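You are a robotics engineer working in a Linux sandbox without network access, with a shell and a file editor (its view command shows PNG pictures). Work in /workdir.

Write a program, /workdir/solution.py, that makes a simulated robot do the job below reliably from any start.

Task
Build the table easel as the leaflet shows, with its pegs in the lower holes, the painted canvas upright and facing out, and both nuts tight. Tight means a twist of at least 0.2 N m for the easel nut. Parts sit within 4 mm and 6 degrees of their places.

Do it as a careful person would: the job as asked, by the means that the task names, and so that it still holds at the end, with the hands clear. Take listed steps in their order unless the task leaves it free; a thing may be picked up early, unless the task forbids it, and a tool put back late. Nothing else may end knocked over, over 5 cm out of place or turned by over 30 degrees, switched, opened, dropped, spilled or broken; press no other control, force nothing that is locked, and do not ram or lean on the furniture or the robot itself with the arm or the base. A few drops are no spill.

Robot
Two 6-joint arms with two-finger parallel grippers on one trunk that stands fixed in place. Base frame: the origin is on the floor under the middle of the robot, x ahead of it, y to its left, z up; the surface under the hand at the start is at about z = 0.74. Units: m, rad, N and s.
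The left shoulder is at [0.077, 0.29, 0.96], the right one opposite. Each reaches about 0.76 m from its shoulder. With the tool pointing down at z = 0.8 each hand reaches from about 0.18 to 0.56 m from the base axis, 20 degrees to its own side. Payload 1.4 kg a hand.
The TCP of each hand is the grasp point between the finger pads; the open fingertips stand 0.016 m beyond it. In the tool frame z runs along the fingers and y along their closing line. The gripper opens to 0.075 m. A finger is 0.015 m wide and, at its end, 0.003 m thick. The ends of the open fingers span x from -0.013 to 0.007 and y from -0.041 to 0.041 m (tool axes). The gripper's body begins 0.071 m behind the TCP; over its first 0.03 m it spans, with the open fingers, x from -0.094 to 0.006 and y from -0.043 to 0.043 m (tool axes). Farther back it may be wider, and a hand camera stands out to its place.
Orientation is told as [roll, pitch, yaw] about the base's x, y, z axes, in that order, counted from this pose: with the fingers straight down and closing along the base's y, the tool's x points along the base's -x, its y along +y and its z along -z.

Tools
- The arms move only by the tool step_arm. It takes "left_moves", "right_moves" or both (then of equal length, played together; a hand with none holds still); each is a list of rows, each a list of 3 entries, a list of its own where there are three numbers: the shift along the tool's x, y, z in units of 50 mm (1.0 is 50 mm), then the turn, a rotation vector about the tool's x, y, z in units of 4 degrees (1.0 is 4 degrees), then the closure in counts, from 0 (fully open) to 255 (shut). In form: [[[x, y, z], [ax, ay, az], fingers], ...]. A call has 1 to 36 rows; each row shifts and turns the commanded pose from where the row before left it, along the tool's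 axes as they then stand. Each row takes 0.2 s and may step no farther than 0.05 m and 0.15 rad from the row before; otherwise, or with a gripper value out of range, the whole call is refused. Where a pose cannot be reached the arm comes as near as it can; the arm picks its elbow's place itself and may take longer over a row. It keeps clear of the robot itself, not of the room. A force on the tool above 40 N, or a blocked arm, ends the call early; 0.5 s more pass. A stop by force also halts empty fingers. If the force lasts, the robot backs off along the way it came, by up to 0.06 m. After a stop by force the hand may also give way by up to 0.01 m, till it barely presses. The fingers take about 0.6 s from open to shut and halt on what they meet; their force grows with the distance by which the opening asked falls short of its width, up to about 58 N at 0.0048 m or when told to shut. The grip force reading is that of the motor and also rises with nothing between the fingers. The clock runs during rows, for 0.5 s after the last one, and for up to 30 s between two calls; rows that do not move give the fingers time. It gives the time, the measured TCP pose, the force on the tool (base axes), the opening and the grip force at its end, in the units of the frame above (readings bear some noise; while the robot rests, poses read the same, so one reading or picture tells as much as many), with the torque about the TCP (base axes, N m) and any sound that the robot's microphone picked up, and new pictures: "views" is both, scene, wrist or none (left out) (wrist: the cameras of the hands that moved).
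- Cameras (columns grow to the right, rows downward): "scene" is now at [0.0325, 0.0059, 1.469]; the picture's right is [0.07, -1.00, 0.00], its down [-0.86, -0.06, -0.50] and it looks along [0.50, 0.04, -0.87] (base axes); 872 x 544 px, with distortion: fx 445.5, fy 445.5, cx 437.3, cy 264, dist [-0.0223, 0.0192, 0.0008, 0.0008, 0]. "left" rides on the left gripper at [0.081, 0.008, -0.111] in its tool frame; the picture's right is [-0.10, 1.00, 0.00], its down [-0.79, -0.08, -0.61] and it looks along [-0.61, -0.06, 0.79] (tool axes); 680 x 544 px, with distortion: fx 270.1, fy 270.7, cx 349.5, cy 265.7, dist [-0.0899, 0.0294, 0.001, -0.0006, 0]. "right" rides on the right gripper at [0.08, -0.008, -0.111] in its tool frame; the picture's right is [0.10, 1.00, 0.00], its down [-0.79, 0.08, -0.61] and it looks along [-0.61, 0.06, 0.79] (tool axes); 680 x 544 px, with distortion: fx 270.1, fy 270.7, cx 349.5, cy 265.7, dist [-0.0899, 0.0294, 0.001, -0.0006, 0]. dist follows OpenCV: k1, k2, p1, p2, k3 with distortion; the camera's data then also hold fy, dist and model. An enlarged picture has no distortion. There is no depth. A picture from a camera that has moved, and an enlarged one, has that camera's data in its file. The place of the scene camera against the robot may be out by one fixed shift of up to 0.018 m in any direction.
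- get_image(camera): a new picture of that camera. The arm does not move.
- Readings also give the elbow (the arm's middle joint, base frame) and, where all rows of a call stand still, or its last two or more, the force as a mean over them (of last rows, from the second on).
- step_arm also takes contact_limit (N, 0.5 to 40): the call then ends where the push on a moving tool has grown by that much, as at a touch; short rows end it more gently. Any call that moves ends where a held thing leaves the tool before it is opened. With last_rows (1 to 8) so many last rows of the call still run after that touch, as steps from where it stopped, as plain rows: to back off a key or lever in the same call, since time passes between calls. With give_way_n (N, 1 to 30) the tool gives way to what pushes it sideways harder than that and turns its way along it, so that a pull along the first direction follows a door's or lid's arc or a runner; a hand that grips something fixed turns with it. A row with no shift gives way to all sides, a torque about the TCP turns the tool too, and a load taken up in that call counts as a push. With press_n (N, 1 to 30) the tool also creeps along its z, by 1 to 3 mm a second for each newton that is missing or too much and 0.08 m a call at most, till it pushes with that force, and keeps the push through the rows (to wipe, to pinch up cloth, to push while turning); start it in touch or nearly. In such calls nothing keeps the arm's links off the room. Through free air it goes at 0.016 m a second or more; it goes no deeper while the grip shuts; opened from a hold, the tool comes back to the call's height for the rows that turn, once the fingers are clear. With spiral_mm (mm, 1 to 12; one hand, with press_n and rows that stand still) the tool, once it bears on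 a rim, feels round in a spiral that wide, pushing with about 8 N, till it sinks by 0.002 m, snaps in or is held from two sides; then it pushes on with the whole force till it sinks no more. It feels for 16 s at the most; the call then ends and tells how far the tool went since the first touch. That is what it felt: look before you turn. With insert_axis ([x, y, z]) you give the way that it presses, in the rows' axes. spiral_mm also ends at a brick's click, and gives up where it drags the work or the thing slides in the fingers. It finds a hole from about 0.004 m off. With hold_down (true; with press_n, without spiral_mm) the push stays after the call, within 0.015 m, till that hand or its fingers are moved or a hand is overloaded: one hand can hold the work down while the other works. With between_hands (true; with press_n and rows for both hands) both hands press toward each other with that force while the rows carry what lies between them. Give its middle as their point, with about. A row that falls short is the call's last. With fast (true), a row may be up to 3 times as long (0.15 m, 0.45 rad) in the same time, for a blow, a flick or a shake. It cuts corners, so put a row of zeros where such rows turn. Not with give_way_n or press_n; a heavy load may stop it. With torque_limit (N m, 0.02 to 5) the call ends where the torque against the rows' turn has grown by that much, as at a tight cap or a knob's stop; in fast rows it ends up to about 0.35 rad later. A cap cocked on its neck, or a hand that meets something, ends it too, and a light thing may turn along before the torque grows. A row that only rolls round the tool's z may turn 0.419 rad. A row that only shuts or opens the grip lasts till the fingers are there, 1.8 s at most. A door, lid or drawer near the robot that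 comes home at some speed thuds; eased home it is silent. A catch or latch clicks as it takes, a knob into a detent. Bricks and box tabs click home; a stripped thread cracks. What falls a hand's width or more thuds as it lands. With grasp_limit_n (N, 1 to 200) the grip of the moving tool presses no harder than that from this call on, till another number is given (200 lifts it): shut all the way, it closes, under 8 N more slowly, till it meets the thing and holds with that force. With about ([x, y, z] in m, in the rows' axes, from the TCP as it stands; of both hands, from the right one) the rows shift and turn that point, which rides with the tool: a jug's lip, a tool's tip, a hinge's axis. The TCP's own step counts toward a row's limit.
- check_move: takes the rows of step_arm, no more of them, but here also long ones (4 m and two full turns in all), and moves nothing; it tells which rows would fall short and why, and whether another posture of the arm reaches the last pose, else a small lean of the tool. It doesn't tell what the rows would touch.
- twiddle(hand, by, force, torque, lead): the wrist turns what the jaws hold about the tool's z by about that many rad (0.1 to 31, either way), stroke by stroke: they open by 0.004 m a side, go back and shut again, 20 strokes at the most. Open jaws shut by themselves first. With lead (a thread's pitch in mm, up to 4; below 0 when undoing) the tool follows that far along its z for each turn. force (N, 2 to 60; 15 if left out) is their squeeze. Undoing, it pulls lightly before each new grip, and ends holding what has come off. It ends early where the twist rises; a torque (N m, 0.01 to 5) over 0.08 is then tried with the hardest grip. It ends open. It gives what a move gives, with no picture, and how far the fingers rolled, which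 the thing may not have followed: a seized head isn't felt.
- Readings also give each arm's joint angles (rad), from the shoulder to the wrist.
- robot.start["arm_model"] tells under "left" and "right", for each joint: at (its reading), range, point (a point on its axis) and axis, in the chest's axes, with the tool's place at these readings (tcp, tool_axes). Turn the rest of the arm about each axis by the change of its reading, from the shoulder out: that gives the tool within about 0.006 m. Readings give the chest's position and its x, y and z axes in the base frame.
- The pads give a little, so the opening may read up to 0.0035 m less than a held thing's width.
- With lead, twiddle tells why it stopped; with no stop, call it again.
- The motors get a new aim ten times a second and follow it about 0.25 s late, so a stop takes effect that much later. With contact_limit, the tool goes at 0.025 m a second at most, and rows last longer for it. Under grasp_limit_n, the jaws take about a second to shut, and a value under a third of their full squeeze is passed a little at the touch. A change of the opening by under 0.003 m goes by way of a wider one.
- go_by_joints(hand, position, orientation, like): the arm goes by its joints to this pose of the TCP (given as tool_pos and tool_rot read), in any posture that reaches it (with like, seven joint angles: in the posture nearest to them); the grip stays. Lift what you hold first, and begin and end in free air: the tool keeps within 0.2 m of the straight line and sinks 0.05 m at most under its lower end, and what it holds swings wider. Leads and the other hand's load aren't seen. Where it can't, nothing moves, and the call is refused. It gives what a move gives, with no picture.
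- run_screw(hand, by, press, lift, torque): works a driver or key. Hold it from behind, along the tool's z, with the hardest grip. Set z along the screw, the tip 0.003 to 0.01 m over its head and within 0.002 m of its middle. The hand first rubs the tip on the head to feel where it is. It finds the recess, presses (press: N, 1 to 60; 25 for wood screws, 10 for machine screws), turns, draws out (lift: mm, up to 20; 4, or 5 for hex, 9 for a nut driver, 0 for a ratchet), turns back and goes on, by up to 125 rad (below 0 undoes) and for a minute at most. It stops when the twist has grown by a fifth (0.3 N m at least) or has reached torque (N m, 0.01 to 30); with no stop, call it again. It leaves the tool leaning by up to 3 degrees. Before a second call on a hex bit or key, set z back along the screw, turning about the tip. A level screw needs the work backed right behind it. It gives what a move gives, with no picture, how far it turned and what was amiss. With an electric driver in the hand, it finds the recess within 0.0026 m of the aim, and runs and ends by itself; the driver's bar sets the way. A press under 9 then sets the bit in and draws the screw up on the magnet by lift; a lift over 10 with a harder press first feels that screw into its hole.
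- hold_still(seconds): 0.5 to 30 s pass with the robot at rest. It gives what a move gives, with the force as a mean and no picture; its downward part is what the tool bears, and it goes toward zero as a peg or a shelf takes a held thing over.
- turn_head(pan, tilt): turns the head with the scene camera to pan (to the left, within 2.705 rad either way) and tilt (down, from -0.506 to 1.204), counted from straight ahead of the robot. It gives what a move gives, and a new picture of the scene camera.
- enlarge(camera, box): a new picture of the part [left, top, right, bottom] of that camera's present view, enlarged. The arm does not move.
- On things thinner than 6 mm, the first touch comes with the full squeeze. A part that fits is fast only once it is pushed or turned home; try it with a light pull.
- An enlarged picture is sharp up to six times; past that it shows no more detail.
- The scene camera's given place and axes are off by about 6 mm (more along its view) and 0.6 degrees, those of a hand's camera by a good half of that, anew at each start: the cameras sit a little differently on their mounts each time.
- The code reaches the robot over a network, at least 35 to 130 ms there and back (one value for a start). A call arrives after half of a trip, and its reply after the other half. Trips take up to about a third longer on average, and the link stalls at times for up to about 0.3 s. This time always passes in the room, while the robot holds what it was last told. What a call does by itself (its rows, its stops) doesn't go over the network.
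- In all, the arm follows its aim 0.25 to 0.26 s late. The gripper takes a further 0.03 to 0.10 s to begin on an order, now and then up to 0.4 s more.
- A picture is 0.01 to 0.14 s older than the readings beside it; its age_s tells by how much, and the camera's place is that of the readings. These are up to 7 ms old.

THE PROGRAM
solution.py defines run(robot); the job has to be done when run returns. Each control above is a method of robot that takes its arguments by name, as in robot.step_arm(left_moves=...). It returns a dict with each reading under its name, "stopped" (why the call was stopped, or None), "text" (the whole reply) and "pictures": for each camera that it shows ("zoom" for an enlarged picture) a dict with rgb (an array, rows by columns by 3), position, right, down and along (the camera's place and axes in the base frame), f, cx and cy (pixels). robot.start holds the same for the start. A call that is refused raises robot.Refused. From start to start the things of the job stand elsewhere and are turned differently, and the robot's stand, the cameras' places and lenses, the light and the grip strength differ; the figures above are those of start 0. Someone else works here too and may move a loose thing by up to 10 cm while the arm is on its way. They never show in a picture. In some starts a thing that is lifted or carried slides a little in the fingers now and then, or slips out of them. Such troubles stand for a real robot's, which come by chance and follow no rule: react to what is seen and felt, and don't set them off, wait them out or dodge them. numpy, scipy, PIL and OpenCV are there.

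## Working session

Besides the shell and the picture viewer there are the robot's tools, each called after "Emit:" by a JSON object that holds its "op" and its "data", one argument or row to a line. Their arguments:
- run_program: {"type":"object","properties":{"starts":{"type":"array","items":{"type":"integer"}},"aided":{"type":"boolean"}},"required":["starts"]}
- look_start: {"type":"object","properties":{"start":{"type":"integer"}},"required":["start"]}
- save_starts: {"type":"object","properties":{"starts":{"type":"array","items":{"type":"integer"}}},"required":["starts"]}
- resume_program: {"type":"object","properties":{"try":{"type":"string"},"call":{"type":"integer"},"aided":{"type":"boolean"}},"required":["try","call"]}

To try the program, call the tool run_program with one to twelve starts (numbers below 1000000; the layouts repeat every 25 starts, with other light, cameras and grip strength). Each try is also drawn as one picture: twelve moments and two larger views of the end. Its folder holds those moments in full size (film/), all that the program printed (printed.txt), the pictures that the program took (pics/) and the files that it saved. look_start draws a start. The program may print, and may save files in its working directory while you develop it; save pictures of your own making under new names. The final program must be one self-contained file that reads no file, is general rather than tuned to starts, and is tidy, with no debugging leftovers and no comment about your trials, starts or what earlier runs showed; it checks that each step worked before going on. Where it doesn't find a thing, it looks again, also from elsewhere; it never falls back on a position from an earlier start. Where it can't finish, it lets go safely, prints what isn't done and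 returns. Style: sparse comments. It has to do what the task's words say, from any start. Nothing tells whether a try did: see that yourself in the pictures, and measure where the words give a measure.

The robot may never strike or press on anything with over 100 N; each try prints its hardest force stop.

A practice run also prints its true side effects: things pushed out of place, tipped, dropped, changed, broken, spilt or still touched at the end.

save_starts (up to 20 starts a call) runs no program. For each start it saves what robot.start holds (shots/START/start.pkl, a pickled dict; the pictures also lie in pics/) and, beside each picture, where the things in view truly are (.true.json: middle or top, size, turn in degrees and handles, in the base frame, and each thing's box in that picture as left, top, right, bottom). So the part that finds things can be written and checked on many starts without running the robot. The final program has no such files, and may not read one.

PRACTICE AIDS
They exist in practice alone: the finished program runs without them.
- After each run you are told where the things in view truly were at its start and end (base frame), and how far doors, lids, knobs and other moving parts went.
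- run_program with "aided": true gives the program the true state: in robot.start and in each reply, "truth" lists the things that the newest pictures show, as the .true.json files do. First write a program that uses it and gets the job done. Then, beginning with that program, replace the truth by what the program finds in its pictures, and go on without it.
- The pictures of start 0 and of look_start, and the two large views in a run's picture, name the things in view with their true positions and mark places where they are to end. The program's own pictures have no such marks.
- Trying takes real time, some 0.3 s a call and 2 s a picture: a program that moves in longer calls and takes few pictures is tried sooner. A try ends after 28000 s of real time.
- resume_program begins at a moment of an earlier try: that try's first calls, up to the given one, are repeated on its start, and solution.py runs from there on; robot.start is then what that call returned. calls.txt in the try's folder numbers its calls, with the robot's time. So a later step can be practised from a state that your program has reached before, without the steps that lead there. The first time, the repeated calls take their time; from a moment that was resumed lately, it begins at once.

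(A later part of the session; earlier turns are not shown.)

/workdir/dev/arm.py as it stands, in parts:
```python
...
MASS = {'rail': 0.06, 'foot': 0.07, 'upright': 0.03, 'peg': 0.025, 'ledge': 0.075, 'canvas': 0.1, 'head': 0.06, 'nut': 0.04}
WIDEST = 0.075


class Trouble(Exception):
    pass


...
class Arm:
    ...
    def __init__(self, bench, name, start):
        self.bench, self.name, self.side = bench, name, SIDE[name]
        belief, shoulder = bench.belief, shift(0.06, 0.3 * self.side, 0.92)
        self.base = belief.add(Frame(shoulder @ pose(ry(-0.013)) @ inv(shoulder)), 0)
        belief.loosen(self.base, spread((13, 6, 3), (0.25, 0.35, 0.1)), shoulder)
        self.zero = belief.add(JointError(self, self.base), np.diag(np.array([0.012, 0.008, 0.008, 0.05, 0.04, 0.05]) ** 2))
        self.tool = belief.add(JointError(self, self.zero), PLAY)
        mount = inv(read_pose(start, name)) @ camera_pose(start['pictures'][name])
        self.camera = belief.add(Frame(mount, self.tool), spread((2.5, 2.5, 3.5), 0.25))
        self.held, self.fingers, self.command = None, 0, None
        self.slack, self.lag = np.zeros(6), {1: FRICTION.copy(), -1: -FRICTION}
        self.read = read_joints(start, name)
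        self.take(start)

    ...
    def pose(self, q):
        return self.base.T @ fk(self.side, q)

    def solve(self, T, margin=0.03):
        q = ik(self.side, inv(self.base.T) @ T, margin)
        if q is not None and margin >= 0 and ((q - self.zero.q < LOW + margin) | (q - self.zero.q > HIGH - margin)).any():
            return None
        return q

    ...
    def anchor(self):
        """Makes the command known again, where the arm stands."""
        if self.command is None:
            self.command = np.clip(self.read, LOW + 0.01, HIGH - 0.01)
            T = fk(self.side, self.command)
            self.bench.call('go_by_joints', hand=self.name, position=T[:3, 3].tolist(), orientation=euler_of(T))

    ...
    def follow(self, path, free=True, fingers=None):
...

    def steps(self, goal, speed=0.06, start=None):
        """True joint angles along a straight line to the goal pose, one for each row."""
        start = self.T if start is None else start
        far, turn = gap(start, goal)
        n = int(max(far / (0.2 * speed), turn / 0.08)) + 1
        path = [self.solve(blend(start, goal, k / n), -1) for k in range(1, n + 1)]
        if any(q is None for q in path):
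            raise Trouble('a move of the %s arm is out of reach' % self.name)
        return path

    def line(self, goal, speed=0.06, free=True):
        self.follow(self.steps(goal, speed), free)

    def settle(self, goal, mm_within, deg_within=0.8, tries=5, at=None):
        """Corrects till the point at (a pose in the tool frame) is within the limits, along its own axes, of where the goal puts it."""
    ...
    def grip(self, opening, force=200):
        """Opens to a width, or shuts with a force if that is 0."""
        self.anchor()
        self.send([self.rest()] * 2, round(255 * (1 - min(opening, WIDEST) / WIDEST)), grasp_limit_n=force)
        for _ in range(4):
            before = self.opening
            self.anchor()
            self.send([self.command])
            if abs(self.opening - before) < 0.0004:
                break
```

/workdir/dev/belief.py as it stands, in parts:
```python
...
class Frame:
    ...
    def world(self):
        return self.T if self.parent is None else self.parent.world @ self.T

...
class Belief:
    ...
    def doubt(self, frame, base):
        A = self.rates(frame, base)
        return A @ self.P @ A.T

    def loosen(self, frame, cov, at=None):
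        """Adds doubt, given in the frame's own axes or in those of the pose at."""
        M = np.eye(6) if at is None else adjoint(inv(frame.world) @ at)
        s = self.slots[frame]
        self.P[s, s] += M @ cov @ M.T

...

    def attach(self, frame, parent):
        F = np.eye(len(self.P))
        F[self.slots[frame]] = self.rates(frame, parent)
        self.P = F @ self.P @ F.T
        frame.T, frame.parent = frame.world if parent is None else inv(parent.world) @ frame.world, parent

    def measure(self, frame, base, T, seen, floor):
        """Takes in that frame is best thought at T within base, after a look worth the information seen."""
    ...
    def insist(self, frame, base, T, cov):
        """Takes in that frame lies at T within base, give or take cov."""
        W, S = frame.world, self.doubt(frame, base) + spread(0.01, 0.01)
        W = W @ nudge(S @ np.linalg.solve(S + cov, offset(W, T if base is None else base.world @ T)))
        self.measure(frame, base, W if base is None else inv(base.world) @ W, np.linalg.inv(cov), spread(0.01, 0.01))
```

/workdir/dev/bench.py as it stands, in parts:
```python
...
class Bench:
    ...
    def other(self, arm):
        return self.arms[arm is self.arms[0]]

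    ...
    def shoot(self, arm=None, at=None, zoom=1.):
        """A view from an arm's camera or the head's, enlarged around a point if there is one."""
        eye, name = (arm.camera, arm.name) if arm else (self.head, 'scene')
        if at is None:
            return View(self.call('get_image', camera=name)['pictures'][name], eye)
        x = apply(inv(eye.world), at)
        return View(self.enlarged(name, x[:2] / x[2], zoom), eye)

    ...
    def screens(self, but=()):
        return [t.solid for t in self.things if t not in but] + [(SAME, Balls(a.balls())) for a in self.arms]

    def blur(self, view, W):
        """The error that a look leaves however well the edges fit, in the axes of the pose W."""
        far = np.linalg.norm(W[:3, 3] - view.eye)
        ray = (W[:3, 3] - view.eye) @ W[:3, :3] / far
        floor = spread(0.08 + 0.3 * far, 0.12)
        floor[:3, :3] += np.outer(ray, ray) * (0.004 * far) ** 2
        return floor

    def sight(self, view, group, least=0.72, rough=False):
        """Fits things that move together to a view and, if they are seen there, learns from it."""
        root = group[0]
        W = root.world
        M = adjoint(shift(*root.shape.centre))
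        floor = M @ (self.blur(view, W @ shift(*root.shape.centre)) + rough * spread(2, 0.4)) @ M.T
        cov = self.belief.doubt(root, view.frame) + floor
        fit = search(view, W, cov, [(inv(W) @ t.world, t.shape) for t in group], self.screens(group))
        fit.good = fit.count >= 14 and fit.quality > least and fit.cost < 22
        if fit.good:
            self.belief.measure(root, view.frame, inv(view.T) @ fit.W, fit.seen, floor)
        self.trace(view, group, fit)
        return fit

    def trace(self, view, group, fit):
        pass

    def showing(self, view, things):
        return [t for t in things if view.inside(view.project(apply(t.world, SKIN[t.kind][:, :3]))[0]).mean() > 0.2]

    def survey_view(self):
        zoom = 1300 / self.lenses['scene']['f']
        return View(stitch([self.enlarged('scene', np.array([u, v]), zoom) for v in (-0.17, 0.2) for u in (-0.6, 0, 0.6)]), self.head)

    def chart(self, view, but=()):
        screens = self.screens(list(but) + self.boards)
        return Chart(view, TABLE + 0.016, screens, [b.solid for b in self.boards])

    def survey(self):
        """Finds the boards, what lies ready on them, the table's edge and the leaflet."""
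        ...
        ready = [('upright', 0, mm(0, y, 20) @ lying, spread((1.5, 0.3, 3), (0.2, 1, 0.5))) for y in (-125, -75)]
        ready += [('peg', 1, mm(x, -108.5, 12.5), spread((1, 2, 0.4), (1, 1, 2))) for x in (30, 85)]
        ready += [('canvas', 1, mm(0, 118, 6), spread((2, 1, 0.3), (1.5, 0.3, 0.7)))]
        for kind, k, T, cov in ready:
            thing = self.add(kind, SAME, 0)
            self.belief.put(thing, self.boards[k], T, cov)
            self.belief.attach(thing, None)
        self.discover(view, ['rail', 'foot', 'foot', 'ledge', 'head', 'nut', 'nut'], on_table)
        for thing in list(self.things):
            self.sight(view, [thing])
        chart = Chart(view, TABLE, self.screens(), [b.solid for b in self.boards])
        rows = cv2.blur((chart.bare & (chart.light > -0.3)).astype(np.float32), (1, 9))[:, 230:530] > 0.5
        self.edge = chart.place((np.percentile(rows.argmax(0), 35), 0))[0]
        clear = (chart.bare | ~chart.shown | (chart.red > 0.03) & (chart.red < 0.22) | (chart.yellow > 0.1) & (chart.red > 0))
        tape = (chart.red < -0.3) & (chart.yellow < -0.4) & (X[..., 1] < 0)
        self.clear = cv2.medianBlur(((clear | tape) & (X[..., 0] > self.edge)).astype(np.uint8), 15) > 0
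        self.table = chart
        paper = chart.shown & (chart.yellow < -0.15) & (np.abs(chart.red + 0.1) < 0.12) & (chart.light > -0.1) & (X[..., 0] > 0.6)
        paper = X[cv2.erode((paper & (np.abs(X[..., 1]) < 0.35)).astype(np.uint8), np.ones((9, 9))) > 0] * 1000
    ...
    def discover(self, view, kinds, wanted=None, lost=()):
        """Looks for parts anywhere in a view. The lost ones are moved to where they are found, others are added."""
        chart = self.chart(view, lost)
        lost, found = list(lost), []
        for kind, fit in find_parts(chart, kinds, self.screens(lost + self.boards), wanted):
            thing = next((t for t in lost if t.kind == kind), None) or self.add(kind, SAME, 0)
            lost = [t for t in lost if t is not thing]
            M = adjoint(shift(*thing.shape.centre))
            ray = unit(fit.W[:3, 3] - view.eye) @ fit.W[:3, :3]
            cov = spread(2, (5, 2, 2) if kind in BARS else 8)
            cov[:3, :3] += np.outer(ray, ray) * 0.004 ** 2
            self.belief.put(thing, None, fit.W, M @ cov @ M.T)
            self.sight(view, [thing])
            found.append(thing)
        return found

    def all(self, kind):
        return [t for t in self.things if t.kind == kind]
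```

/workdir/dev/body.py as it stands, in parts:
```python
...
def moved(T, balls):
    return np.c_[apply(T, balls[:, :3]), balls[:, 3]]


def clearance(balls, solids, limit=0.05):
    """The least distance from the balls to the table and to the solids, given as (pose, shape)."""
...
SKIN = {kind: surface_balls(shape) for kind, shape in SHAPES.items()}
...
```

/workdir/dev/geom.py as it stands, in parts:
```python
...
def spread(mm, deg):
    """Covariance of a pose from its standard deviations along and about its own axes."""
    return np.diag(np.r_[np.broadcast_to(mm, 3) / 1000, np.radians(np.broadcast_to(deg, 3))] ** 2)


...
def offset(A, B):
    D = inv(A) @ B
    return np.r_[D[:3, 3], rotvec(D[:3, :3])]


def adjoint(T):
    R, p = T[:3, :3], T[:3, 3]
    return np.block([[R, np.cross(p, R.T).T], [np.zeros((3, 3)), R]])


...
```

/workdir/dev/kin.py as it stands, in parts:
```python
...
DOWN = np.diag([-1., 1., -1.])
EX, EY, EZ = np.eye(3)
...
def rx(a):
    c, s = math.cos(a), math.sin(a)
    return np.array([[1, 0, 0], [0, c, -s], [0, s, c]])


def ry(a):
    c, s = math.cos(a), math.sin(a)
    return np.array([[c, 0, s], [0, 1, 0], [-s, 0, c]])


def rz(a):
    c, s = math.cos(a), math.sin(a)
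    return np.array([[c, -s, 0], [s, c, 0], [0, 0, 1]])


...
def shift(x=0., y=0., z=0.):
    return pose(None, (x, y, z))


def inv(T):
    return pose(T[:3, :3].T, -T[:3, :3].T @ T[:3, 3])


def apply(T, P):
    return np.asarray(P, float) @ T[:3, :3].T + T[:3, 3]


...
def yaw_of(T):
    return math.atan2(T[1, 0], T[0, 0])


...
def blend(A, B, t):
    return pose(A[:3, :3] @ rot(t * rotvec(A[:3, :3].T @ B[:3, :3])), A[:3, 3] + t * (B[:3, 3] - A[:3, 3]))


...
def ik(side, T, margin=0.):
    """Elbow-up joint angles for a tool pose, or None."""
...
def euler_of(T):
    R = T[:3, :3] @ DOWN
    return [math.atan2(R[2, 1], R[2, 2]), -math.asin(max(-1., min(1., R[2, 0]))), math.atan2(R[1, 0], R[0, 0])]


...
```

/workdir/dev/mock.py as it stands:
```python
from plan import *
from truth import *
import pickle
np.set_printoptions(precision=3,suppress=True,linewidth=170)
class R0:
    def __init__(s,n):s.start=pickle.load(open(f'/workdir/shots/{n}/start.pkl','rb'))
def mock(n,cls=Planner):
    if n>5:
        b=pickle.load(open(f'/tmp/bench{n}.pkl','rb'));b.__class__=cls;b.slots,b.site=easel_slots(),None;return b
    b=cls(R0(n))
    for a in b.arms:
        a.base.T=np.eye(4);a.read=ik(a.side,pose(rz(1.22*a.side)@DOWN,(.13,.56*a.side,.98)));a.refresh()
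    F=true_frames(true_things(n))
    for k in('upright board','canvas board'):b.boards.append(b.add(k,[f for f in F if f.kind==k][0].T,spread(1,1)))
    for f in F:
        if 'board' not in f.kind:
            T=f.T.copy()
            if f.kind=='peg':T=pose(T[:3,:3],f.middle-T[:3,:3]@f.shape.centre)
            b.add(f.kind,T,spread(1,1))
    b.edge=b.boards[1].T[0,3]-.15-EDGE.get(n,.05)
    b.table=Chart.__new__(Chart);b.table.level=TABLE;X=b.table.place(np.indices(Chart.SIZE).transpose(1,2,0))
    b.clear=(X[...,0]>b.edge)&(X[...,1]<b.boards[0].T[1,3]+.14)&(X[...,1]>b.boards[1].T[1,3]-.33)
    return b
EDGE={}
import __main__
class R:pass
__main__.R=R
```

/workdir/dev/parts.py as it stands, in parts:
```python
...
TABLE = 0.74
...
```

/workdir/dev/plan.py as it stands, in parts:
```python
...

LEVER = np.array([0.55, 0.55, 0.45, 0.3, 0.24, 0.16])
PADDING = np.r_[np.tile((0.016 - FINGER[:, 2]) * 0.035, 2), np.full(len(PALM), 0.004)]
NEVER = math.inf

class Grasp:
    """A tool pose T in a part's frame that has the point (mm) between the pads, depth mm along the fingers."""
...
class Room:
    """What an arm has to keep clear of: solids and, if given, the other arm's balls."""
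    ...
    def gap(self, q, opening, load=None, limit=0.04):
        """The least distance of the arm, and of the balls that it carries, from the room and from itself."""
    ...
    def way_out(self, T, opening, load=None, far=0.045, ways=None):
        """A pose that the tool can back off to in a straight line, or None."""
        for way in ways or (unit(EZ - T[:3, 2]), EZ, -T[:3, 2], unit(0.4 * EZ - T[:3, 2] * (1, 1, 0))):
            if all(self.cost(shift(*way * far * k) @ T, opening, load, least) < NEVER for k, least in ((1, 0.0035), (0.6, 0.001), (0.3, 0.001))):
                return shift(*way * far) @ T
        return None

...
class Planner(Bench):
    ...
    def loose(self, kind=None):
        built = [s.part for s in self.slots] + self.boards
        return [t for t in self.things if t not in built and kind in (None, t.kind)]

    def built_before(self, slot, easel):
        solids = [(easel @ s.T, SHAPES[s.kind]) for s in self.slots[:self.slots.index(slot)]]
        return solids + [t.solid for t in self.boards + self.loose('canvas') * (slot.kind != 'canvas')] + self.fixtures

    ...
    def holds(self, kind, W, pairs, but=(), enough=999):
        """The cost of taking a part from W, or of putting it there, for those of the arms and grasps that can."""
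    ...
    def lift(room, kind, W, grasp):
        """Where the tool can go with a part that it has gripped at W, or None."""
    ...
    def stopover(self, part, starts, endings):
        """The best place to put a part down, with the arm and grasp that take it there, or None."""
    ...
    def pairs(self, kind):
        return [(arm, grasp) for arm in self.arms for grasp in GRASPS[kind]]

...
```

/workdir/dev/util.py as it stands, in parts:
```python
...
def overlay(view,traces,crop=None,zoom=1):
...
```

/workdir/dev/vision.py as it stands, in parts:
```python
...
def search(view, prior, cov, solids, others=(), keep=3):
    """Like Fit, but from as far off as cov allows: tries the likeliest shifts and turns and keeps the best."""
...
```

```bash
cd /workdir/dev; python - <<'E'
s=open('bench.py').read()
a=s.index("    def sight(self");b=s.index("    def trace(self")
s=s[:a]+'''    def sight(self, view, group, least=0.72, rough=False):
        """Fits things that move together to a view and, if they are seen there, learns from it."""
        root = group[0]
        W = root.world

        def floor(centre):
            M = adjoint(shift(*centre))
            return M @ (self.blur(view, W @ shift(*centre)) + rough * spread(2, 0.4)) @ M.T

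        cov = self.belief.doubt(root, view.frame) + floor(root.shape.centre)
        fit = search(view, W, cov, [(inv(W) @ t.world, t.shape) for t in group], self.screens(group))
        fit.good = fit.count >= 14 and fit.quality > least and fit.cost < 22
        if fit.good:
            self.belief.measure(root, view.frame, inv(view.T) @ fit.W, fit.seen, floor(fit.trace.P.mean(0)))
        self.trace(view, group, fit)
        return fit

    def ground(self, thing):
        """Takes in that a thing rests on what is under it."""
        balls, under = moved(thing.world, SKIN[thing.kind]), [t.solid for t in self.things if t is not thing]
        lifts = np.arange(0.012, -0.012, -0.0005)
        k = next((k for k, dz in enumerate(lifts) if clearance(balls + (0, 0, dz, 0), under) < -0.0007), 0)
        if k:
            M = adjoint(inv(thing.world) @ shift(*thing.middle))
            self.belief.insist(thing, None, shift(z=lifts[k - 1]) @ thing.world, M @ spread((300, 300, 1), 300) @ M.T)

'''+s[b:]
s=s.replace("""        for thing in list(self.things):
            self.sight(view, [thing])
""","""        for thing in self.things[2:7]:
            self.sight(view, [thing])
""")
s=s.replace("""            found.append(thing)
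        return found""","""            found.append(thing)
        for thing in found:
            self.ground(thing)
        return found""")
open('bench.py','w').write(s)
s=open('arm.py').read()
s=s.replace("self.held, self.fingers, self.command = None, 0, None","self.held, self.width, self.fingers, self.command = None, 0., 0, None")
s=s.replace("round(255 * (1 - min(opening, WIDEST) / WIDEST))","closure(opening)")
s=s.replace('''class Trouble(Exception):''','''def closure(opening):
    return round(255 * (1 - min(opening, WIDEST) / WIDEST))


class Trouble(Exception):''')
s=s.replace('''    def steps(self, goal''','''    def travel(self, route, fingers=None):
        path = []
        for a, b in zip(route, route[1:]):
            n = int(max(np.abs(b - a) @ LEVER / 0.045, np.abs(b - a).sum() / 0.16)) + 2
            t = np.arange(1, n + 1) / n
            path += list(a + np.outer(0.6 * t + 0.2 - 0.2 * np.cos(np.pi * t), b - a))
        self.follow(path, True, fingers)

    def steps(self, goal''')
s=s.replace("WIDEST = 0.075\n","LEVER = np.array([0.55, 0.55, 0.45, 0.3, 0.24, 0.16])\nWIDEST = 0.075\n")
open('arm.py','w').write(s)
s=open('plan.py').read()
s=s.replace("LEVER = np.array([0.55, 0.55, 0.45, 0.3, 0.24, 0.16])\n","")
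open('plan.py','w').write(s)
E
cat > handle.py <<'E'
from plan import *


class Moved(Trouble):
    pass


class Handler(Planner):
    """Looks at parts, takes them and puts them down."""

    def note(self, *words):
        pass

    def load(self, arm):
        return moved(arm.held.T, SKIN[arm.held.kind]) if arm.held else None

    def go(self, arm, q, opening=None):
        """Takes an arm to joint angles, clear of everything."""
        route = self.room(arm).route(arm.q, q, arm.opening if opening is None else max(opening, arm.opening), self.load(arm))
        if route is None:
            raise Trouble('there is no way for the %s arm' % arm.name)
        arm.travel(route, None if opening is None else closure(opening))

    def parking(self, arm):
        return pose(rz(1.2 * arm.side) @ DOWN, (0.13, 0.56 * arm.side, 0.98))

    def park(self, arm):
        if gap(arm.T, self.parking(arm))[0] > 0.05:
            self.go(arm, arm.solve(self.parking(arm), -1))

    def glance(self, arm, first=None):
        """Looks through a hand's camera at all that it shows, and gives the view and the fits."""
        view, fits = self.shoot(arm), {}
        for thing in sorted(self.showing(view, self.things), key=lambda t: (t is first, -t.shape.radius)):
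            fits[thing] = self.sight(view, [thing], 0.6 if thing in self.boards else 0.72, thing in self.boards)
        return view, fits

    def look(self, arm, groups, at, span):
        """An enlarged look at a point, span wide, through a hand's camera or the head's."""
        eye, lens = (arm.camera, self.lenses[arm.name]) if arm else (self.head, self.lenses['scene'])
        depth = apply(inv(eye.world), at)[2]
        view = self.shoot(arm, at, float(np.clip(lens['size'][1] * depth / lens['f'] / span, 1.05, 6)))
        return [self.sight(view, group) for group in groups]

    def calibrate(self, arm):
        """Learns an arm's errors from looks at the things on its side."""
        board = self.boards[arm.side < 0].world[:3, 3]
        for x, y, z, yaw, pitch, roll in ((-0.06, 0, 0.93, 0, 15, 0), (-0.08, -0.07, 0.88, -65, 10, 15), (-0.09, -0.14, 0.9, 20, 30, -20)):
            R = ry(-math.radians(pitch)) @ rx(math.radians(roll) * arm.side) @ rz(math.radians(yaw) * arm.side) @ DOWN
            for up in (0, 0.03, 0.06):
                q = arm.solve(pose(R, (min(board[0], 0.48) + x, board[1] + y * arm.side, z + up)))
                if q is not None and self.room(arm).gap(q, WIDEST) > 0.03:
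                    self.go(arm, q)
                    self.glance(arm)
                    break

    def take(self, arm, part, grasp):
        """Grips a part after a close look at it, and lifts it."""
        above = self.room(arm).way_out(part.world @ grasp.T, grasp.open)
        if above is None:
            self.park(self.other(arm))
            above = self.room(arm).way_out(part.world @ grasp.T, grasp.open)
        if above is None:
            raise Moved('the %s is not to be reached' % part.kind)
        self.go(arm, arm.solve(above), grasp.open + 0.008)
        self.belief.loosen(part, spread(1, 0.7), part.world @ shift(*part.shape.centre))
        view, fits = self.glance(arm, part)
        if part not in fits or not fits[part].good:
            raise Moved('the %s is not where it was' % part.kind)
        self.look(arm, [[part]], (part.world @ grasp.T)[:3, 3], min(0.16, 4 * part.shape.radius))
        room, goal = self.room(arm), part.world @ grasp.T
        rise = next((z for z in np.arange(0, 0.004, 0.0005) if room.cost(shift(z=z) @ goal, grasp.open) < NEVER), None)
        above = None if rise is None else room.way_out(shift(z=rise) @ goal, grasp.open)
        if above is None:
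            raise Moved('the %s lies otherwise than it seemed' % part.kind)
        goal = shift(z=rise) @ goal
        near = blend(goal, above, 0.45)
        arm.follow(arm.steps(near), True, closure(grasp.open))
        arm.settle(near, (2, 1.5, 2), 1.2, 3)
        arm.line(goal, 0.04)
        self.note('take', part.kind, arm.settle(goal, (1.2, 1.5, 1.2), 1.2, 3))
        arm.grip(0, 45)
        self.note('width', arm.opening, grasp.width)
        if not -0.005 < arm.opening - grasp.width < 0.003:
            arm.grip(grasp.open)
            arm.line(above)
            raise Moved('the fingers missed the %s' % part.kind)
        self.hold(arm, part, grasp)
        arm.line(self.lift(self.room(arm), part.kind, part.world, grasp) or shift(z=0.03) @ arm.T if False else self.lifted(arm, part, grasp))
        self.look(arm, [[part]], arm.T[:3, 3], min(0.2, 4 * part.shape.radius))

    def lifted(self, arm, part, grasp):
        T = self.lift(self.room(arm), part.kind, part.world, grasp)
        return shift(z=0.025) @ arm.T if T is None else T

    def hold(self, arm, part, grasp):
        """Takes in that the pads have drawn a part in between them."""
        arm.held, arm.width = part, arm.opening
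        self.belief.attach(part, arm.tool)
        self.belief.loosen(part, spread((0.7, 3, 0.7), (4, 1.5, 4)), arm.T)
        M = adjoint(grasp.T)
        self.belief.insist(part, arm.tool, inv(grasp.T), M @ spread((300, 0.4, 300), (0.8, 300, 0.8)) @ M.T)

    def let_go(self, arm, spare=0.012):
        """Opens the fingers and backs off."""
        part = arm.held
        self.belief.attach(part, None)
        self.belief.loosen(part, spread(1, 1), arm.T)
        arm.held, opening = None, arm.width + 0.002 + spare
        arm.grip(opening)
        room = self.room(arm)
        away = room.way_out(arm.T, opening)
        if away is None:
            away = room.way_out(arm.T, opening, far=0.03)
        arm.line(arm.T @ shift(z=-0.03) if away is None else away)

    def put_down(self, arm, W):
        """Lays the held part at W, where it rests on the table or a board."""
        part = arm.held
        grasp = Grasp((0, 0, 0), EY, -EZ, 0, arm.width * 1000)
        grasp.T = inv(part.T)
        above = self.lift(self.room(arm), part.kind, W, grasp)
        if above is None:
            raise Trouble('the %s cannot be put there' % part.kind)
        self.go(arm, arm.solve(above))
        self.glance(arm, part)
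        near = shift(z=0.008) @ W @ inv(part.T)
        arm.line(near)
        arm.settle(near, 2, 0.8, 3, part.T)
        arm.line(shift(z=-0.0015) @ W @ inv(part.T), 0.03, False)
        self.note('down', offset(W, part.world))
        self.let_go(arm)
        self.glance(arm, part)
        self.ground(part)
E
sed -i 's/arm.line(self.lift(self.room(arm), part.kind, part.world, grasp) or shift(z=0.03) @ arm.T if False else self.lifted(arm, part, grasp))/arm.line(self.lifted(arm, part, grasp))/' handle.py
cat > job.py <<'E'
from handle import *


class Job(Handler):
    """Builds the easel, slot by slot."""

    def prepare(self):
        for arm in self.arms:
            T = self.parking(arm)
            self.call('go_by_joints', hand=arm.name, position=T[:3, 3].tolist(), orientation=euler_of(T))
            arm.command = ik(arm.side, T)
        self.survey()
        self.mark('surveyed')
        for arm in self.arms:
            self.calibrate(arm)
            self.park(arm)
        middle = (self.boards[0].world[1, 3] - 0.13 + self.boards[1].world[1, 3] + 0.12) / 2
        self.site = pose(rz(math.radians(12)), (max(0.4, self.edge + 0.115), middle + 0.035, TABLE))
        self.mark('prepared')

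    def mark(self, name):
        pass

    def slot_for(self, part):
        return next(s for s in self.slots if s.kind == part.kind and s.part is None)

    def shift_aside(self, part, endings):
        starts = self.holds(part.kind, part.world, self.pairs(part.kind), [part])
        found = self.stopover(part, starts, endings)
        if found is None:
            raise Trouble('there is no place to put the %s down' % part.kind)
        arm, grasp, W = found
        self.note('aside', part.kind, arm.name, W[:3, 3], yaw_of(W))
        self.park(self.other(arm))
        self.take(arm, part, grasp)
        self.put_down(arm, W)
        self.mark('aside')

    def fetch(self, slot):
        """Brings a part for the slot into a hand, in a grasp that can put it in."""
        endings = self.endings(slot, self.easel)
        for _ in range(4):
            choices = [(cost + endings[pair], part, *pair) for part in self.loose(slot.kind)
                       for pair, cost in self.holds(part.kind, part.world, endings, [part]).items()]
            if choices:
                cost, part, arm, grasp = min(choices, key=lambda c: c[0])
                self.note('fetch', part.kind, arm.name, cost, len(choices), grasp.T[:3, 3], grasp.T[:3, 2])
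                self.park(self.other(arm))
                self.take(arm, part, grasp)
                return arm
            self.shift_aside(self.loose(slot.kind)[0], endings)
        raise Trouble('no grasp was found for the %s' % slot.kind)

    def turned(self, arm, slot):
        """The best of the turns in which the held part can go into its slot."""
        room = Room(arm, self.built_before(slot, self.easel))
        cost, k = min((slot.cost(room, self.easel, turn @ inv(arm.held.T), arm.width + 0.01), k) for k, turn in enumerate(slot.turns))
        self.note('turn', k, cost)
        self.belief.turn(arm.held, inv(slot.turns[k]))

    def lay_rail(self, arm, slot):
        part = arm.held
        self.put_down(arm, self.site)
        slot.part = part
        self.belief.insist(part, None, pose(rz(yaw_of(part.world)), (*part.world[:2, 3], TABLE)), spread((300, 300, 0.2), (0.1, 0.1, 300)))

    def build(self):
        if self.site is None:
            self.prepare()
        while self.slots[0].part is None and not any(a.held for a in self.arms):
            blockers = [t for t in self.blockers(self.site) if t.kind != 'rail']
            if not blockers:
                break
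            part = blockers[0]
            self.shift_aside(part, self.endings(self.slot_for(part), self.site))
        for slot in self.slots:
            if slot.part is None:
                arm = next((a for a in self.arms if a.held), None)
                if arm is None:
                    arm = self.fetch(slot)
                    self.turned(arm, slot)
                    self.mark('holds ' + slot.kind)
                getattr(self, 'lay_' + slot.kind)(arm, slot)
                self.mark('done ' + slot.kind)
E
python - <<'E'
s=open('belief.py').read()
s=s.replace('''    def attach(self, frame, parent):''','''    def turn(self, frame, T):
        """Gives a symmetric part other axes."""
        s, M = self.slots[frame], adjoint(inv(T))
        self.P[s] = M @ self.P[s]
        self.P[:, s] = self.P[:, s] @ M.T
        frame.T = frame.T @ T

    def attach(self, frame, parent):''')
open('belief.py','w').write(s)
E
cat > harness.py <<'E'
import pickle,glob,os,time,traceback,json
from job import *
import util
np.set_printoptions(precision=4,suppress=True,linewidth=190)
def fmt(w):
    if isinstance(w,np.ndarray) and w.shape==(6,): return '[%.1f %.1f %.1f|%.1f %.1f %.1f]'%(*(w[:3]*1e3),*np.degrees(w[3:]))
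    if isinstance(w,(float,np.floating)): return '%.4g'%w
    return str(w)
class Dev(Job):
    def __init__(s,robot):
        s.n=0;s.t=0;s.pic=0;s.last=None;s.tr=[];super().__init__(robot)
    def note(s,*w,f='log.txt'):
        open(f,'a').write('%d %.0fs '%(s.n,s.t)+' '.join(map(fmt,w))+'\n')
        if f=='log.txt':s.note(*w,f='all.txt')
    def call(s,control,**k):
        r=super().call(control,**k);s.n+=1;s.t=r.get('time_s',s.t);s.reply={k:v for k,v in r.items() if k!='pictures'}
        if r.get('stopped'):s.note('STOPPED',control,r['stopped'])
        if 'left_tool_pos' in r:
            extra=[l for l in r['text'].split('\n') if any(w in l.lower() for w in('sound','click','thud','crack','heard'))]
            if extra:s.note('SOUND',extra)
            open('replies.txt','a').write(f'--- {s.n} {control}\n'+r['text']+'\n')
        return r
    def trace(s,view,group,fit):
        if s.last is not view:s.pic+=1;s.tr=[];s.last=view
        s.tr.append(fit.trace);r=group[0]
        s.note('  pic',s.pic,'+'.join(t.kind for t in group[:2])+('..' if len(group)>2 else ''),'OK' if fit.good else 'BAD','n%d q%.2f c%.1f'%(fit.count,fit.quality,fit.cost),offset(fit.prior,fit.W),f='all.txt')
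        os.makedirs('ov',exist_ok=True);im=util.overlay(view,s.tr)
        cv2.imwrite('ov/%03d.jpg'%s.pic,im[:,:,::-1],[1,85])
    def __getstate__(s):
        return {k:v for k,v in s.__dict__.items() if k not in('robot','last','tr')}|dict(last=None,tr=[])
    def mark(s,name):
        s.note('MARK',name);pickle.dump(s,open('ck_%d.pkl'%s.n,'wb'))
        if 'time_s' in s.reply:pass
        open('/workdir/runs/marks.txt','a').write(json.dumps([os.getcwd(),s.n,s.t,name,s.arms[0].read.tolist(),s.arms[1].read.tolist()])+'\n')
        if name==s.stop:raise KeyboardInterrupt
def start(robot,cls=Dev,stop=None):
    if robot.start.get('time_s',1)==0: j=cls(robot)
    else:
        d,n=open('/workdir/dev/resume.txt').read().split()
        j=pickle.load(open(f'/workdir/runs/{d}/ck_{n}.pkl','rb'));j.__class__=cls;j.robot=robot;j.note('RESUMED',d,n)
    j.stop=stop;t0=time.time()
    try:j.build()
    except KeyboardInterrupt:pass
    except Exception:
        j.note(traceback.format_exc());print(traceback.format_exc()[-600:]);j.stop=None;j.mark('failed')
    print('end',j.n,'%.0f s sim, %.0f s real'%(j.t,time.time()-t0))
    return j
E
cat > ../solution.py <<'E'
import sys;sys.path.insert(0,'/workdir/dev')
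from harness import *
def run(robot):
    start(robot,stop='holds foot')
E
cd ..
```

```text
(no output)
```

Emit:
{"op": "run_program", "data": {
  "starts": [5]
}}

```text
start 5: the program ran to its end; ended at 208 s after 96 calls; force stops 0; side effects: easel foot1 is still touched; picture: runs/012_start5/film.png
truly, at the start (base frame, m): easel cross rail middle [0.496, 0.03, 0.749], turned 90.0 degrees; easel foot middle [0.317, 0.004, 0.766], turned 164.0 degrees; easel upright middle [0.328, 0.307, 0.76], turned -2.0 degrees; ledge peg middle [0.317, -0.274, 0.752], turned -90.0 degrees; easel foot middle [0.375, -0.195, 0.772], turned 70.0 degrees; easel upright middle [0.378, 0.306, 0.76], turned -2.0 degrees; ledge peg middle [0.317, -0.329, 0.752], turned -90.0 degrees; easel ledge middle [0.576, 0.379, 0.76], turned -170.0 degrees; painted canvas middle [0.548, -0.245, 0.81], turned -90.0 degrees; easel head rail middle [0.576, 0.123, 0.751], turned 87.0 degrees; easel nut middle [0.435, 0.047, 0.747], turned 119.0 degrees; easel nut middle [0.274, -0.394, 0.747], turned -92.0 degrees; canvas board middle [0.43, -0.245, 0.758], turned -90.0 degrees; upright board middle [0.453, 0.303, 0.747], turned -92.0 degrees
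truly, at the end (base frame, m): easel cross rail middle [0.395, 0.059, 0.749], turned -168.0 degrees; easel foot middle [0.384, -0.463, 0.801], turned 105.0 degrees; easel upright middle [0.328, 0.307, 0.76], turned -2.0 degrees; ledge peg middle [0.317, -0.274, 0.752], turned -90.0 degrees; easel foot middle [0.392, -0.254, 0.772], turned 69.0 degrees; easel upright middle [0.378, 0.306, 0.76], turned -2.0 degrees; ledge peg middle [0.317, -0.329, 0.752], turned -90.0 degrees; easel ledge middle [0.576, 0.379, 0.76], turned -170.0 degrees; painted canvas middle [0.548, -0.245, 0.81], turned -90.0 degrees; easel head rail middle [0.576, 0.123, 0.751], turned 87.0 degrees; easel nut middle [0.471, 0.492, 0.747], turned -2.0 degrees; easel nut middle [0.274, -0.394, 0.747], turned -92.0 degrees; green rag middle [0.373, -0.693, 0.758], its own corners [[0.306, -0.754, 0.743], [0.342, -0.682, 0.741], [0.403, -0.565, 0.741], [0.364, -0.74, 0.744]], 27% lying open; canvas board middle [0.43, -0.245, 0.758], turned -90.0 degrees
end 96 208 s sim, 320 s real
```

```bash
cd /workdir/runs/012_start5; cat all.txt | cut -c1-130 | head -150; head -30 replies.txt | cut -c1-300; tail -5 calls.txt | cut -c1-200
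```

```text
9 4s   pic 1 upright board OK n713 q0.79 c1.2 [-0.8 1.8 -0.4|0.3 0.5 -1.8]
9 4s   pic 1 canvas board OK n459 q0.79 c0.9 [4.8 5.7 -3.6|0.1 -0.1 0.0]
9 4s   pic 1 foot OK n203 q0.97 c0.0 [-0.0 -0.0 -0.1|-0.0 0.0 0.0]
9 4s   pic 1 rail OK n183 q0.97 c0.0 [0.0 -0.1 -0.2|-0.0 -0.1 0.1]
9 4s   pic 1 head OK n153 q1.00 c0.0 [-0.0 0.1 0.3|-0.0 -0.1 0.1]
9 4s   pic 1 foot OK n154 q0.93 c0.1 [0.2 0.8 1.3|0.1 -0.3 -0.0]
9 4s   pic 1 ledge OK n226 q0.96 c0.1 [1.2 0.5 1.0|0.1 -0.2 0.1]
9 4s   pic 1 nut OK n73 q0.97 c1.1 [1.4 -1.7 -2.3|-2.0 -2.2 6.8]
9 4s   pic 1 nut OK n62 q0.99 c0.6 [-0.6 -1.8 -1.5|-3.7 1.2 4.0]
9 4s   pic 1 upright BAD n206 q0.57 c1.5 [-1.1 -2.3 2.1|0.2 0.0 0.0]
9 4s   pic 1 upright BAD n200 q0.56 c0.7 [-0.6 -1.2 1.9|0.1 0.1 -0.1]
9 4s   pic 1 peg OK n40 q0.95 c0.4 [0.8 0.0 -1.3|0.5 0.0 0.2]
9 4s   pic 1 peg OK n41 q0.94 c0.5 [0.6 0.3 -1.9|0.5 0.0 0.3]
9 4s   pic 1 canvas OK n142 q1.00 c1.4 [1.4 2.5 -2.9|-0.1 0.3 0.1]
9 4s MARK surveyed
11 20s   pic 2 upright board OK n263 q0.88 c3.9 [16.2 2.9 6.0|2.9 -2.5 -1.1]
11 20s   pic 2 canvas board OK n27 q1.00 c0.2 [1.0 -1.1 1.1|0.1 -0.1 -0.2]
11 20s   pic 2 upright BAD n131 q0.52 c2.2 [-0.5 0.3 -3.3|0.1 -0.1 -0.8]
11 20s   pic 2 upright BAD n144 q0.56 c0.4 [-0.5 -0.0 2.2|-0.0 -0.0 -0.1]
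11 20s   pic 2 ledge OK n77 q0.99 c0.4 [1.1 0.3 -0.0|0.2 0.1 -0.0]
11 20s   pic 2 rail OK n122 q0.98 c0.3 [-0.1 -0.8 -0.8|-0.0 0.2 -0.1]
11 20s   pic 2 foot OK n40 q0.98 c1.6 [-0.1 0.6 -1.6|0.2 0.1 -0.1]
11 20s   pic 2 head OK n49 q0.97 c0.4 [0.0 0.2 0.3|0.1 0.3 -0.0]
11 20s   pic 2 nut OK n44 q1.00 c0.6 [-0.7 -0.1 -0.7|-0.1 -0.7 -0.0]
13 24s   pic 3 upright board OK n279 q0.92 c1.6 [1.3 -0.5 -0.7|-0.6 -0.2 0.1]
13 24s   pic 3 canvas board OK n16 q1.00 c0.4 [0.6 0.8 1.5|-0.0 -0.1 0.1]
13 24s   pic 3 upright BAD n88 q0.63 c0.1 [-0.7 -0.2 0.5|0.0 -0.1 -0.0]
13 24s   pic 3 upright BAD n130 q0.56 c2.9 [-0.3 0.2 -5.7|-0.0 -0.1 -0.2]
13 24s   pic 3 canvas BAD n0 q0.00 c0.0 [0.0 0.0 0.0|0.0 0.0 0.0]
13 24s   pic 3 ledge OK n170 q0.93 c1.2 [1.1 -0.7 -1.3|-0.0 -0.2 0.1]
13 24s   pic 3 rail OK n51 q0.93 c0.5 [-0.2 -0.4 0.2|0.0 0.0 -0.0]
13 24s   pic 3 foot BAD n0 q0.00 c0.0 [0.0 0.0 0.0|0.0 0.0 0.0]
13 24s   pic 3 foot BAD n0 q0.00 c0.0 [0.0 0.0 0.0|0.0 0.0 0.0]
13 24s   pic 3 head OK n28 q0.73 c0.2 [0.4 0.3 0.5|0.1 0.1 -0.0]
13 24s   pic 3 peg OK n22 q0.95 c1.2 [0.5 0.6 0.5|-0.0 -0.0 0.0]
13 24s   pic 3 peg BAD n13 q0.87 c0.6 [0.2 0.3 0.3|-0.1 -0.0 0.0]
13 24s   pic 3 nut OK n32 q1.00 c0.3 [-0.3 0.1 -0.1|0.1 -0.2 -0.1]
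15 31s   pic 4 upright board OK n210 q0.89 c1.7 [0.8 1.2 3.0|0.2 -0.2 -0.1]
15 31s   pic 4 canvas board OK n116 q0.93 c0.4 [0.8 1.8 -0.5|0.2 0.0 0.1]
15 31s   pic 4 upright BAD n123 q0.54 c16.0 [0.0 -0.6 -13.3|0.0 -0.0 0.1]
15 31s   pic 4 upright BAD n128 q0.61 c0.1 [0.6 0.2 0.1|-0.0 0.0 -0.1]
15 31s   pic 4 canvas OK n87 q0.99 c0.4 [1.2 1.2 -0.1|0.1 -0.0 -0.0]
15 31s   pic 4 ledge OK n76 q0.94 c1.2 [0.5 -0.4 1.0|-0.1 -0.0 -0.0]
15 31s   pic 4 rail OK n106 q0.93 c0.8 [0.1 0.2 -0.3|0.1 0.1 -0.0]
15 31s   pic 4 foot OK n84 q0.97 c0.5 [-0.6 -0.1 0.2|0.1 0.1 0.0]
15 31s   pic 4 head OK n67 q0.98 c1.3 [-0.0 0.3 -0.3|0.4 0.2 -0.1]
15 31s   pic 4 nut OK n39 q1.00 c0.5 [-0.3 -0.3 -0.3|0.3 -0.1 -0.2]
19 47s   pic 5 canvas board OK n111 q0.88 c2.2 [1.3 -4.8 -5.4|-1.7 1.3 -2.5]
19 47s   pic 5 canvas OK n48 q0.97 c6.7 [0.6 -4.4 -2.2|0.2 0.5 -0.3]
19 47s   pic 5 rail OK n106 q0.96 c7.7 [0.1 5.6 4.6|-0.1 -0.8 0.6]
19 47s   pic 5 foot OK n52 q1.00 c2.0 [0.6 -0.1 1.4|0.1 -0.5 -0.2]
19 47s   pic 5 foot OK n132 q0.84 c1.0 [0.4 0.2 -0.6|-0.2 -0.1 -0.1]
19 47s   pic 5 head OK n73 q0.88 c0.5 [-0.4 0.3 0.6|0.0 -0.2 0.1]
19 47s   pic 5 peg OK n15 q0.75 c1.2 [0.3 -0.6 0.1|-0.1 -0.0 -0.2]
19 47s   pic 5 peg BAD n6 q0.38 c0.0 [0.0 0.0 -0.0|-0.0 0.0 -0.0]
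19 47s   pic 5 nut OK n39 q0.99 c0.4 [0.4 -0.6 -0.4|0.2 0.2 -0.1]
21 51s   pic 6 upright board OK n23 q0.85 c0.5 [0.1 2.5 0.4|-0.0 -0.0 -0.2]
21 51s   pic 6 canvas board OK n131 q0.89 c0.8 [1.0 -1.8 0.2|0.2 0.0 -0.1]
21 51s   pic 6 upright OK n19 q0.73 c0.1 [0.0 -0.3 -0.2|0.0 0.1 0.0]
21 51s   pic 6 upright BAD n7 q0.98 c0.2 [0.0 0.2 -0.2|-0.0 0.4 -0.0]
21 51s   pic 6 canvas OK n112 q0.96 c1.4 [0.5 1.0 -0.1|0.3 0.1 -0.0]
21 51s   pic 6 ledge BAD n0 q0.00 c0.0 [0.0 0.0 0.0|0.0 0.0 0.0]
21 51s   pic 6 rail OK n48 q0.88 c0.2 [-0.2 -0.2 -0.2|0.0 -0.0 0.0]
21 51s   pic 6 foot BAD n9 q1.00 c0.1 [-0.0 -0.3 -0.2|-0.0 0.0 -0.0]
21 51s   pic 6 foot OK n137 q0.83 c0.6 [0.1 0.3 -0.0|-0.1 -0.1 -0.0]
21 51s   pic 6 head BAD n0 q0.00 c0.0 [0.0 0.0 0.0|0.0 0.0 0.0]
21 51s   pic 6 peg OK n33 q0.91 c1.8 [-0.4 -0.2 -0.2|-0.0 -0.0 -0.3]
21 51s   pic 6 nut BAD n0 q0.00 c0.0 [0.0 0.0 0.0|0.0 0.0 0.0]
23 58s   pic 7 upright board OK n210 q0.85 c0.1 [-0.9 -0.6 -0.4|-0.0 -0.0 0.0]
23 58s   pic 7 canvas board OK n129 q0.87 c5.2 [-1.1 -5.6 1.0|0.1 0.2 -0.1]
23 58s   pic 7 upright BAD n60 q0.46 c0.7 [1.4 -0.5 0.3|0.0 -0.2 -0.1]
23 58s   pic 7 canvas OK n52 q0.94 c3.8 [0.4 3.5 0.3|0.2 -0.1 0.1]
23 58s   pic 7 ledge OK n117 q0.93 c0.3 [-0.2 -0.0 -0.6|-0.1 -0.1 0.0]
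23 58s   pic 7 rail OK n101 q0.93 c0.0 [0.1 -0.1 -0.1|0.0 0.0 0.0]
23 58s   pic 7 foot OK n91 q0.97 c2.3 [-0.1 -0.6 0.3|-0.0 -0.2 -0.0]
23 58s   pic 7 foot OK n121 q0.95 c1.2 [0.3 -0.5 -0.3|-0.1 -0.0 -0.1]
23 58s   pic 7 head OK n70 q0.91 c1.6 [0.0 0.4 -0.3|0.2 -0.1 0.0]
23 58s   pic 7 nut OK n35 q1.00 c0.2 [-0.0 -0.4 -0.4|0.1 0.0 -0.1]
25 68s MARK prepared
25 68s aside foot right [ 0.4127 -0.4539  0.74  ] 1.833
28 80s   pic 8 upright board OK n22 q0.65 c0.1 [0.1 -0.0 -0.5|-0.1 0.0 -0.1]
28 80s   pic 8 upright BAD n0 q0.00 c0.0 [0.0 0.0 0.0|0.0 0.0 0.0]
28 80s   pic 8 upright BAD n0 q0.00 c0.0 [0.0 0.0 0.0|0.0 0.0 0.0]
28 80s   pic 8 ledge BAD n0 q0.00 c0.0 [0.0 0.0 0.0|0.0 0.0 0.0]
28 80s   pic 8 rail OK n153 q0.92 c0.9 [-0.6 0.1 -0.1|0.0 -0.2 -0.0]
28 80s   pic 8 head OK n84 q0.94 c0.9 [-0.5 0.5 0.9|-0.1 -0.0 -0.0]
28 80s   pic 8 nut OK n34 q1.00 c0.3 [0.2 -0.1 0.0|-0.1 0.0 0.1]
28 80s   pic 8 foot OK n137 q0.98 c0.0 [-0.1 -0.1 -0.0|-0.0 0.1 -0.1]
29 80s   pic 9 foot OK n238 q0.97 c0.7 [0.1 -0.2 -0.1|-0.0 0.1 0.0]
31 83s take foot [0.4 -0.4 -0.6|0.1 -0.1 0.2]
33 85s width 0.0313 0.032
35 87s   pic 10 foot OK n161 q0.84 c0.6 [-0.2 0.4 0.1|-0.3 0.3 0.2]
38 98s   pic 11 canvas board OK n104 q1.00 c0.5 [-0.9 -0.6 -0.8|0.0 0.2 -0.2]
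38 98s   pic 11 canvas OK n23 q1.00 c1.4 [0.2 1.3 0.7|0.2 -0.1 -0.1]
38 98s   pic 11 rail OK n54 q0.93 c0.4 [1.0 -0.1 -0.5|0.1 0.0 0.0]
38 98s   pic 11 foot BAD n108 q0.16 c0.3 [0.5 0.1 0.0|0.0 0.0 -0.0]
38 98s   pic 11 head OK n44 q0.90 c0.8 [-0.5 -0.1 -0.2|0.1 -0.1 0.0]
38 98s   pic 11 peg OK n38 q0.94 c0.8 [-0.5 0.1 -0.0|0.5 -0.0 0.3]
38 98s   pic 11 peg OK n43 q0.85 c0.8 [0.2 -0.3 0.1|0.5 -0.0 0.3]
38 98s   pic 11 nut OK n93 q0.94 c3.6 [-0.4 1.3 -1.2|0.1 -0.5 -0.1]
38 98s   pic 11 foot OK n119 q0.92 c1.7 [-0.1 -0.1 0.4|-0.1 0.1 0.1]
40 101s down [0.7 0.1 1.7|0.1 -0.1 0.1]
44 104s   pic 12 canvas board OK n105 q0.99 c0.5 [0.6 -1.2 -0.2|0.1 0.0 -0.1]
44 104s   pic 12 canvas OK n63 q0.88 c1.7 [0.4 0.2 1.0|0.2 -0.1 -0.0]
44 104s   pic 12 rail OK n57 q0.93 c1.0 [0.7 0.1 -0.6|0.0 0.1 0.0]
44 104s   pic 12 foot BAD n121 q0.12 c0.1 [-0.3 -0.1 0.0|-0.0 -0.0 0.0]
44 104s   pic 12 head OK n46 q0.90 c0.3 [-0.3 0.0 -0.1|0.1 -0.0 -0.0]
44 104s   pic 12 peg OK n40 q0.95 c1.1 [-0.0 -0.3 -0.0|0.2 0.0 0.1]
44 104s   pic 12 peg OK n39 q0.97 c0.4 [0.2 -0.2 0.1|0.1 0.0 0.1]
44 104s   pic 12 nut OK n86 q0.94 c2.3 [-0.2 0.7 -1.3|0.1 -0.0 -0.2]
44 104s   pic 12 foot OK n139 q0.92 c0.8 [-0.2 0.6 -0.4|-0.1 0.5 0.0]
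44 104s MARK aside
44 104s aside nut left [0.48 0.5  0.74] 0
48 125s   pic 13 canvas board OK n122 q0.90 c0.8 [-0.7 0.1 -1.5|-0.2 0.3 0.2]
48 125s   pic 13 canvas OK n69 q0.98 c3.2 [1.3 -0.3 -0.9|-0.4 0.0 0.1]
48 125s   pic 13 rail OK n145 q0.99 c1.9 [1.0 0.3 1.1|0.0 -0.0 0.1]
48 125s   pic 13 foot BAD n0 q0.00 c0.0 [0.0 0.0 0.0|0.0 0.0 0.0]
48 125s   pic 13 foot BAD n0 q0.00 c0.0 [0.0 0.0 0.0|0.0 0.0 0.0]
48 125s   pic 13 head OK n78 q0.99 c1.8 [0.1 -0.1 1.0|-0.1 0.0 -0.0]
48 125s   pic 13 peg BAD n0 q0.00 c0.0 [0.0 0.0 0.0|0.0 0.0 0.0]
48 125s   pic 13 peg BAD n0 q0.00 c0.0 [0.0 0.0 0.0|0.0 0.0 0.0]
48 125s   pic 13 nut BAD n0 q0.00 c0.0 [0.0 0.0 0.0|0.0 0.0 0.0]
48 125s   pic 13 nut OK n58 q1.00 c2.7 [-0.5 0.7 -1.6|-0.7 -0.2 0.2]
49 125s   pic 14 nut OK n160 q0.90 c3.8 [-0.6 0.9 -1.5|0.3 0.0 -0.1]
52 130s take nut [0.3 -0.2 -0.5|-0.1 -0.0 0.0]
54 132s width 0.025 0.026
56 133s   pic 15 nut OK n95 q0.99 c1.8 [-0.6 0.2 -0.4|-1.2 -0.3 -0.0]
59 144s   pic 16 upright board OK n121 q0.91 c10.2 [-1.0 -7.4 1.8|-0.3 0.1 0.2]
59 144s   pic 16 upright BAD n85 q0.71 c2.0 [2.4 1.0 0.8|0.2 0.1 0.2]
59 144s   pic 16 nut OK n41 q1.00 c0.7 [0.0 0.1 -0.4|-0.0 -0.0 0.0]
61 147s down [-0.5 0.3 -0.1|-0.1 0.2 -0.0]
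65 150s   pic 17 upright board OK n122 q0.93 c5.3 [-0.2 -4.7 2.5|-0.1 0.2 -0.1]
65 150s   pic 17 upright BAD n97 q0.70 c4.2 [2.1 0.7 5.2|0.1 0.3 0.2]
65 150s   pic 17 nut OK n57 q0.92 c0.3 [0.2 -0.1 0.1|-0.4 -0.4 -0.0]
65 150s MARK aside
65 150s fetch rail left 0.2451 40 [0.007  0.     0.0205] [-0.2588  0.     -0.9659]
67 159s   pic 18 canvas board OK n60 q0.93 c0.8 [-0.5 -0.6 -0.4|-0.3 -0.1 0.1]
67 159s   pic 18 canvas BAD n0 q0.00 c0.0 [0.0 0.0 0.0|0.0 0.0 0.0]
67 159s   pic 18 foot BAD n0 q0.00 c0.0 [0.0 0.0 0.0|0.0 0.0 0.0]
67 159s   pic 18 foot BAD n13 q0.60 c0.2 [0.3 -0.0 -0.3|0.0 -0.0 0.0]
67 159s   pic 18 head OK n111 q1.00 c2.5 [0.7 0.9 0.4|0.1 -0.0 0.0]
67 159s   pic 18 peg BAD n0 q0.00 c0.0 [0.0 0.0 0.0|0.0 0.0 0.0]
67 159s   pic 18 peg BAD n0 q0.00 c0.0 [0.0 0.0 0.0|0.0 0.0 0.0]
67 159s   pic 18 nut BAD n0 q0.00 c0.0 [0.0 0.0 0.0|0.0 0.0 0.0]
67 159s   pic 18 rail OK n146 q0.99 c0.2 [-0.1 0.3 -0.2|0.2 0.2 0.0]
68 159s   pic 19 rail OK n217 q0.93 c0.6 [0.0 -0.1 0.2|-0.0 -0.0 0.0]
73 166s take rail [0.9 -1.1 1.1|0.2 0.2 -0.1]
75 167s width 0.0296 0.03
77 169s   pic 20 rail OK n152 q0.93 c0.4 [0.1 -0.3 -0.0|0.1 -0.0 -0.1]
77 169s turn 1 0.3851
--- 1 go_by_joints
time_s: 1.4
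left_tool_pos: [0.1304, 0.5592, 0.9784]
left_tool_rot: [0.007, -0.004, 1.189]
left_wrist_force: [0.5, -1.2, -1.1]
left_moment: [0.03, -0.02, -0.04]
left_gripper_width: 0.075
left_grasp_force: 0.0
left_joint angles: [-1.285, 0.148, 0.0, 1.672, 1.318, 1.578, -0.096]
left_elbow: [0.077, 0.3569, 1.2211]
right_tool_pos: [0.3073, -0.2493, 0.96]
right_tool_rot: [-0.004, -0.005, 0.002]
right_wrist_force: [-0.8, -0.5, 1.0]
right_moment: [-0.02, 0.01, -0.03]
right_gripper_width: 0.075
right_grasp_force: 0.0
right_joint angles: [0.175, 0.089, 0.0, 1.812, 1.236, 1.576, 0.175]
right_elbow: [0.1028, -0.292, 1.223]
chest position: [0.0001, 0.0001, 0.96]
chest axes: [[1.0, 0.0001, 0.0], [-0.0001, 1.0, 0.0], [0.0, 0.0, 1.0]]
head pan, tilt: [0.016, 1.061]
--- 2 go_by_joints
time_s: 3.1
left_tool_pos: [0.1299, 0.5594, 0.9784]
left_tool_rot: [0.007, -0.003, 1.19]
left_wrist_force: [0.7, -1.1, -1.3]
left_moment: [0.05, -0.03, -0.01]
left_gripper_width: 0.075
left_grasp_force: 0.0
left_joint angles: [-1.286, 0.148, 0.0, 1.67, 1.318, 1.578, -0.096]
92 204.7 s step_arm
93 205.7 s step_arm
94 206.5 s step_arm
95 207.9 s step_arm
96 208.0 s enlarge
```

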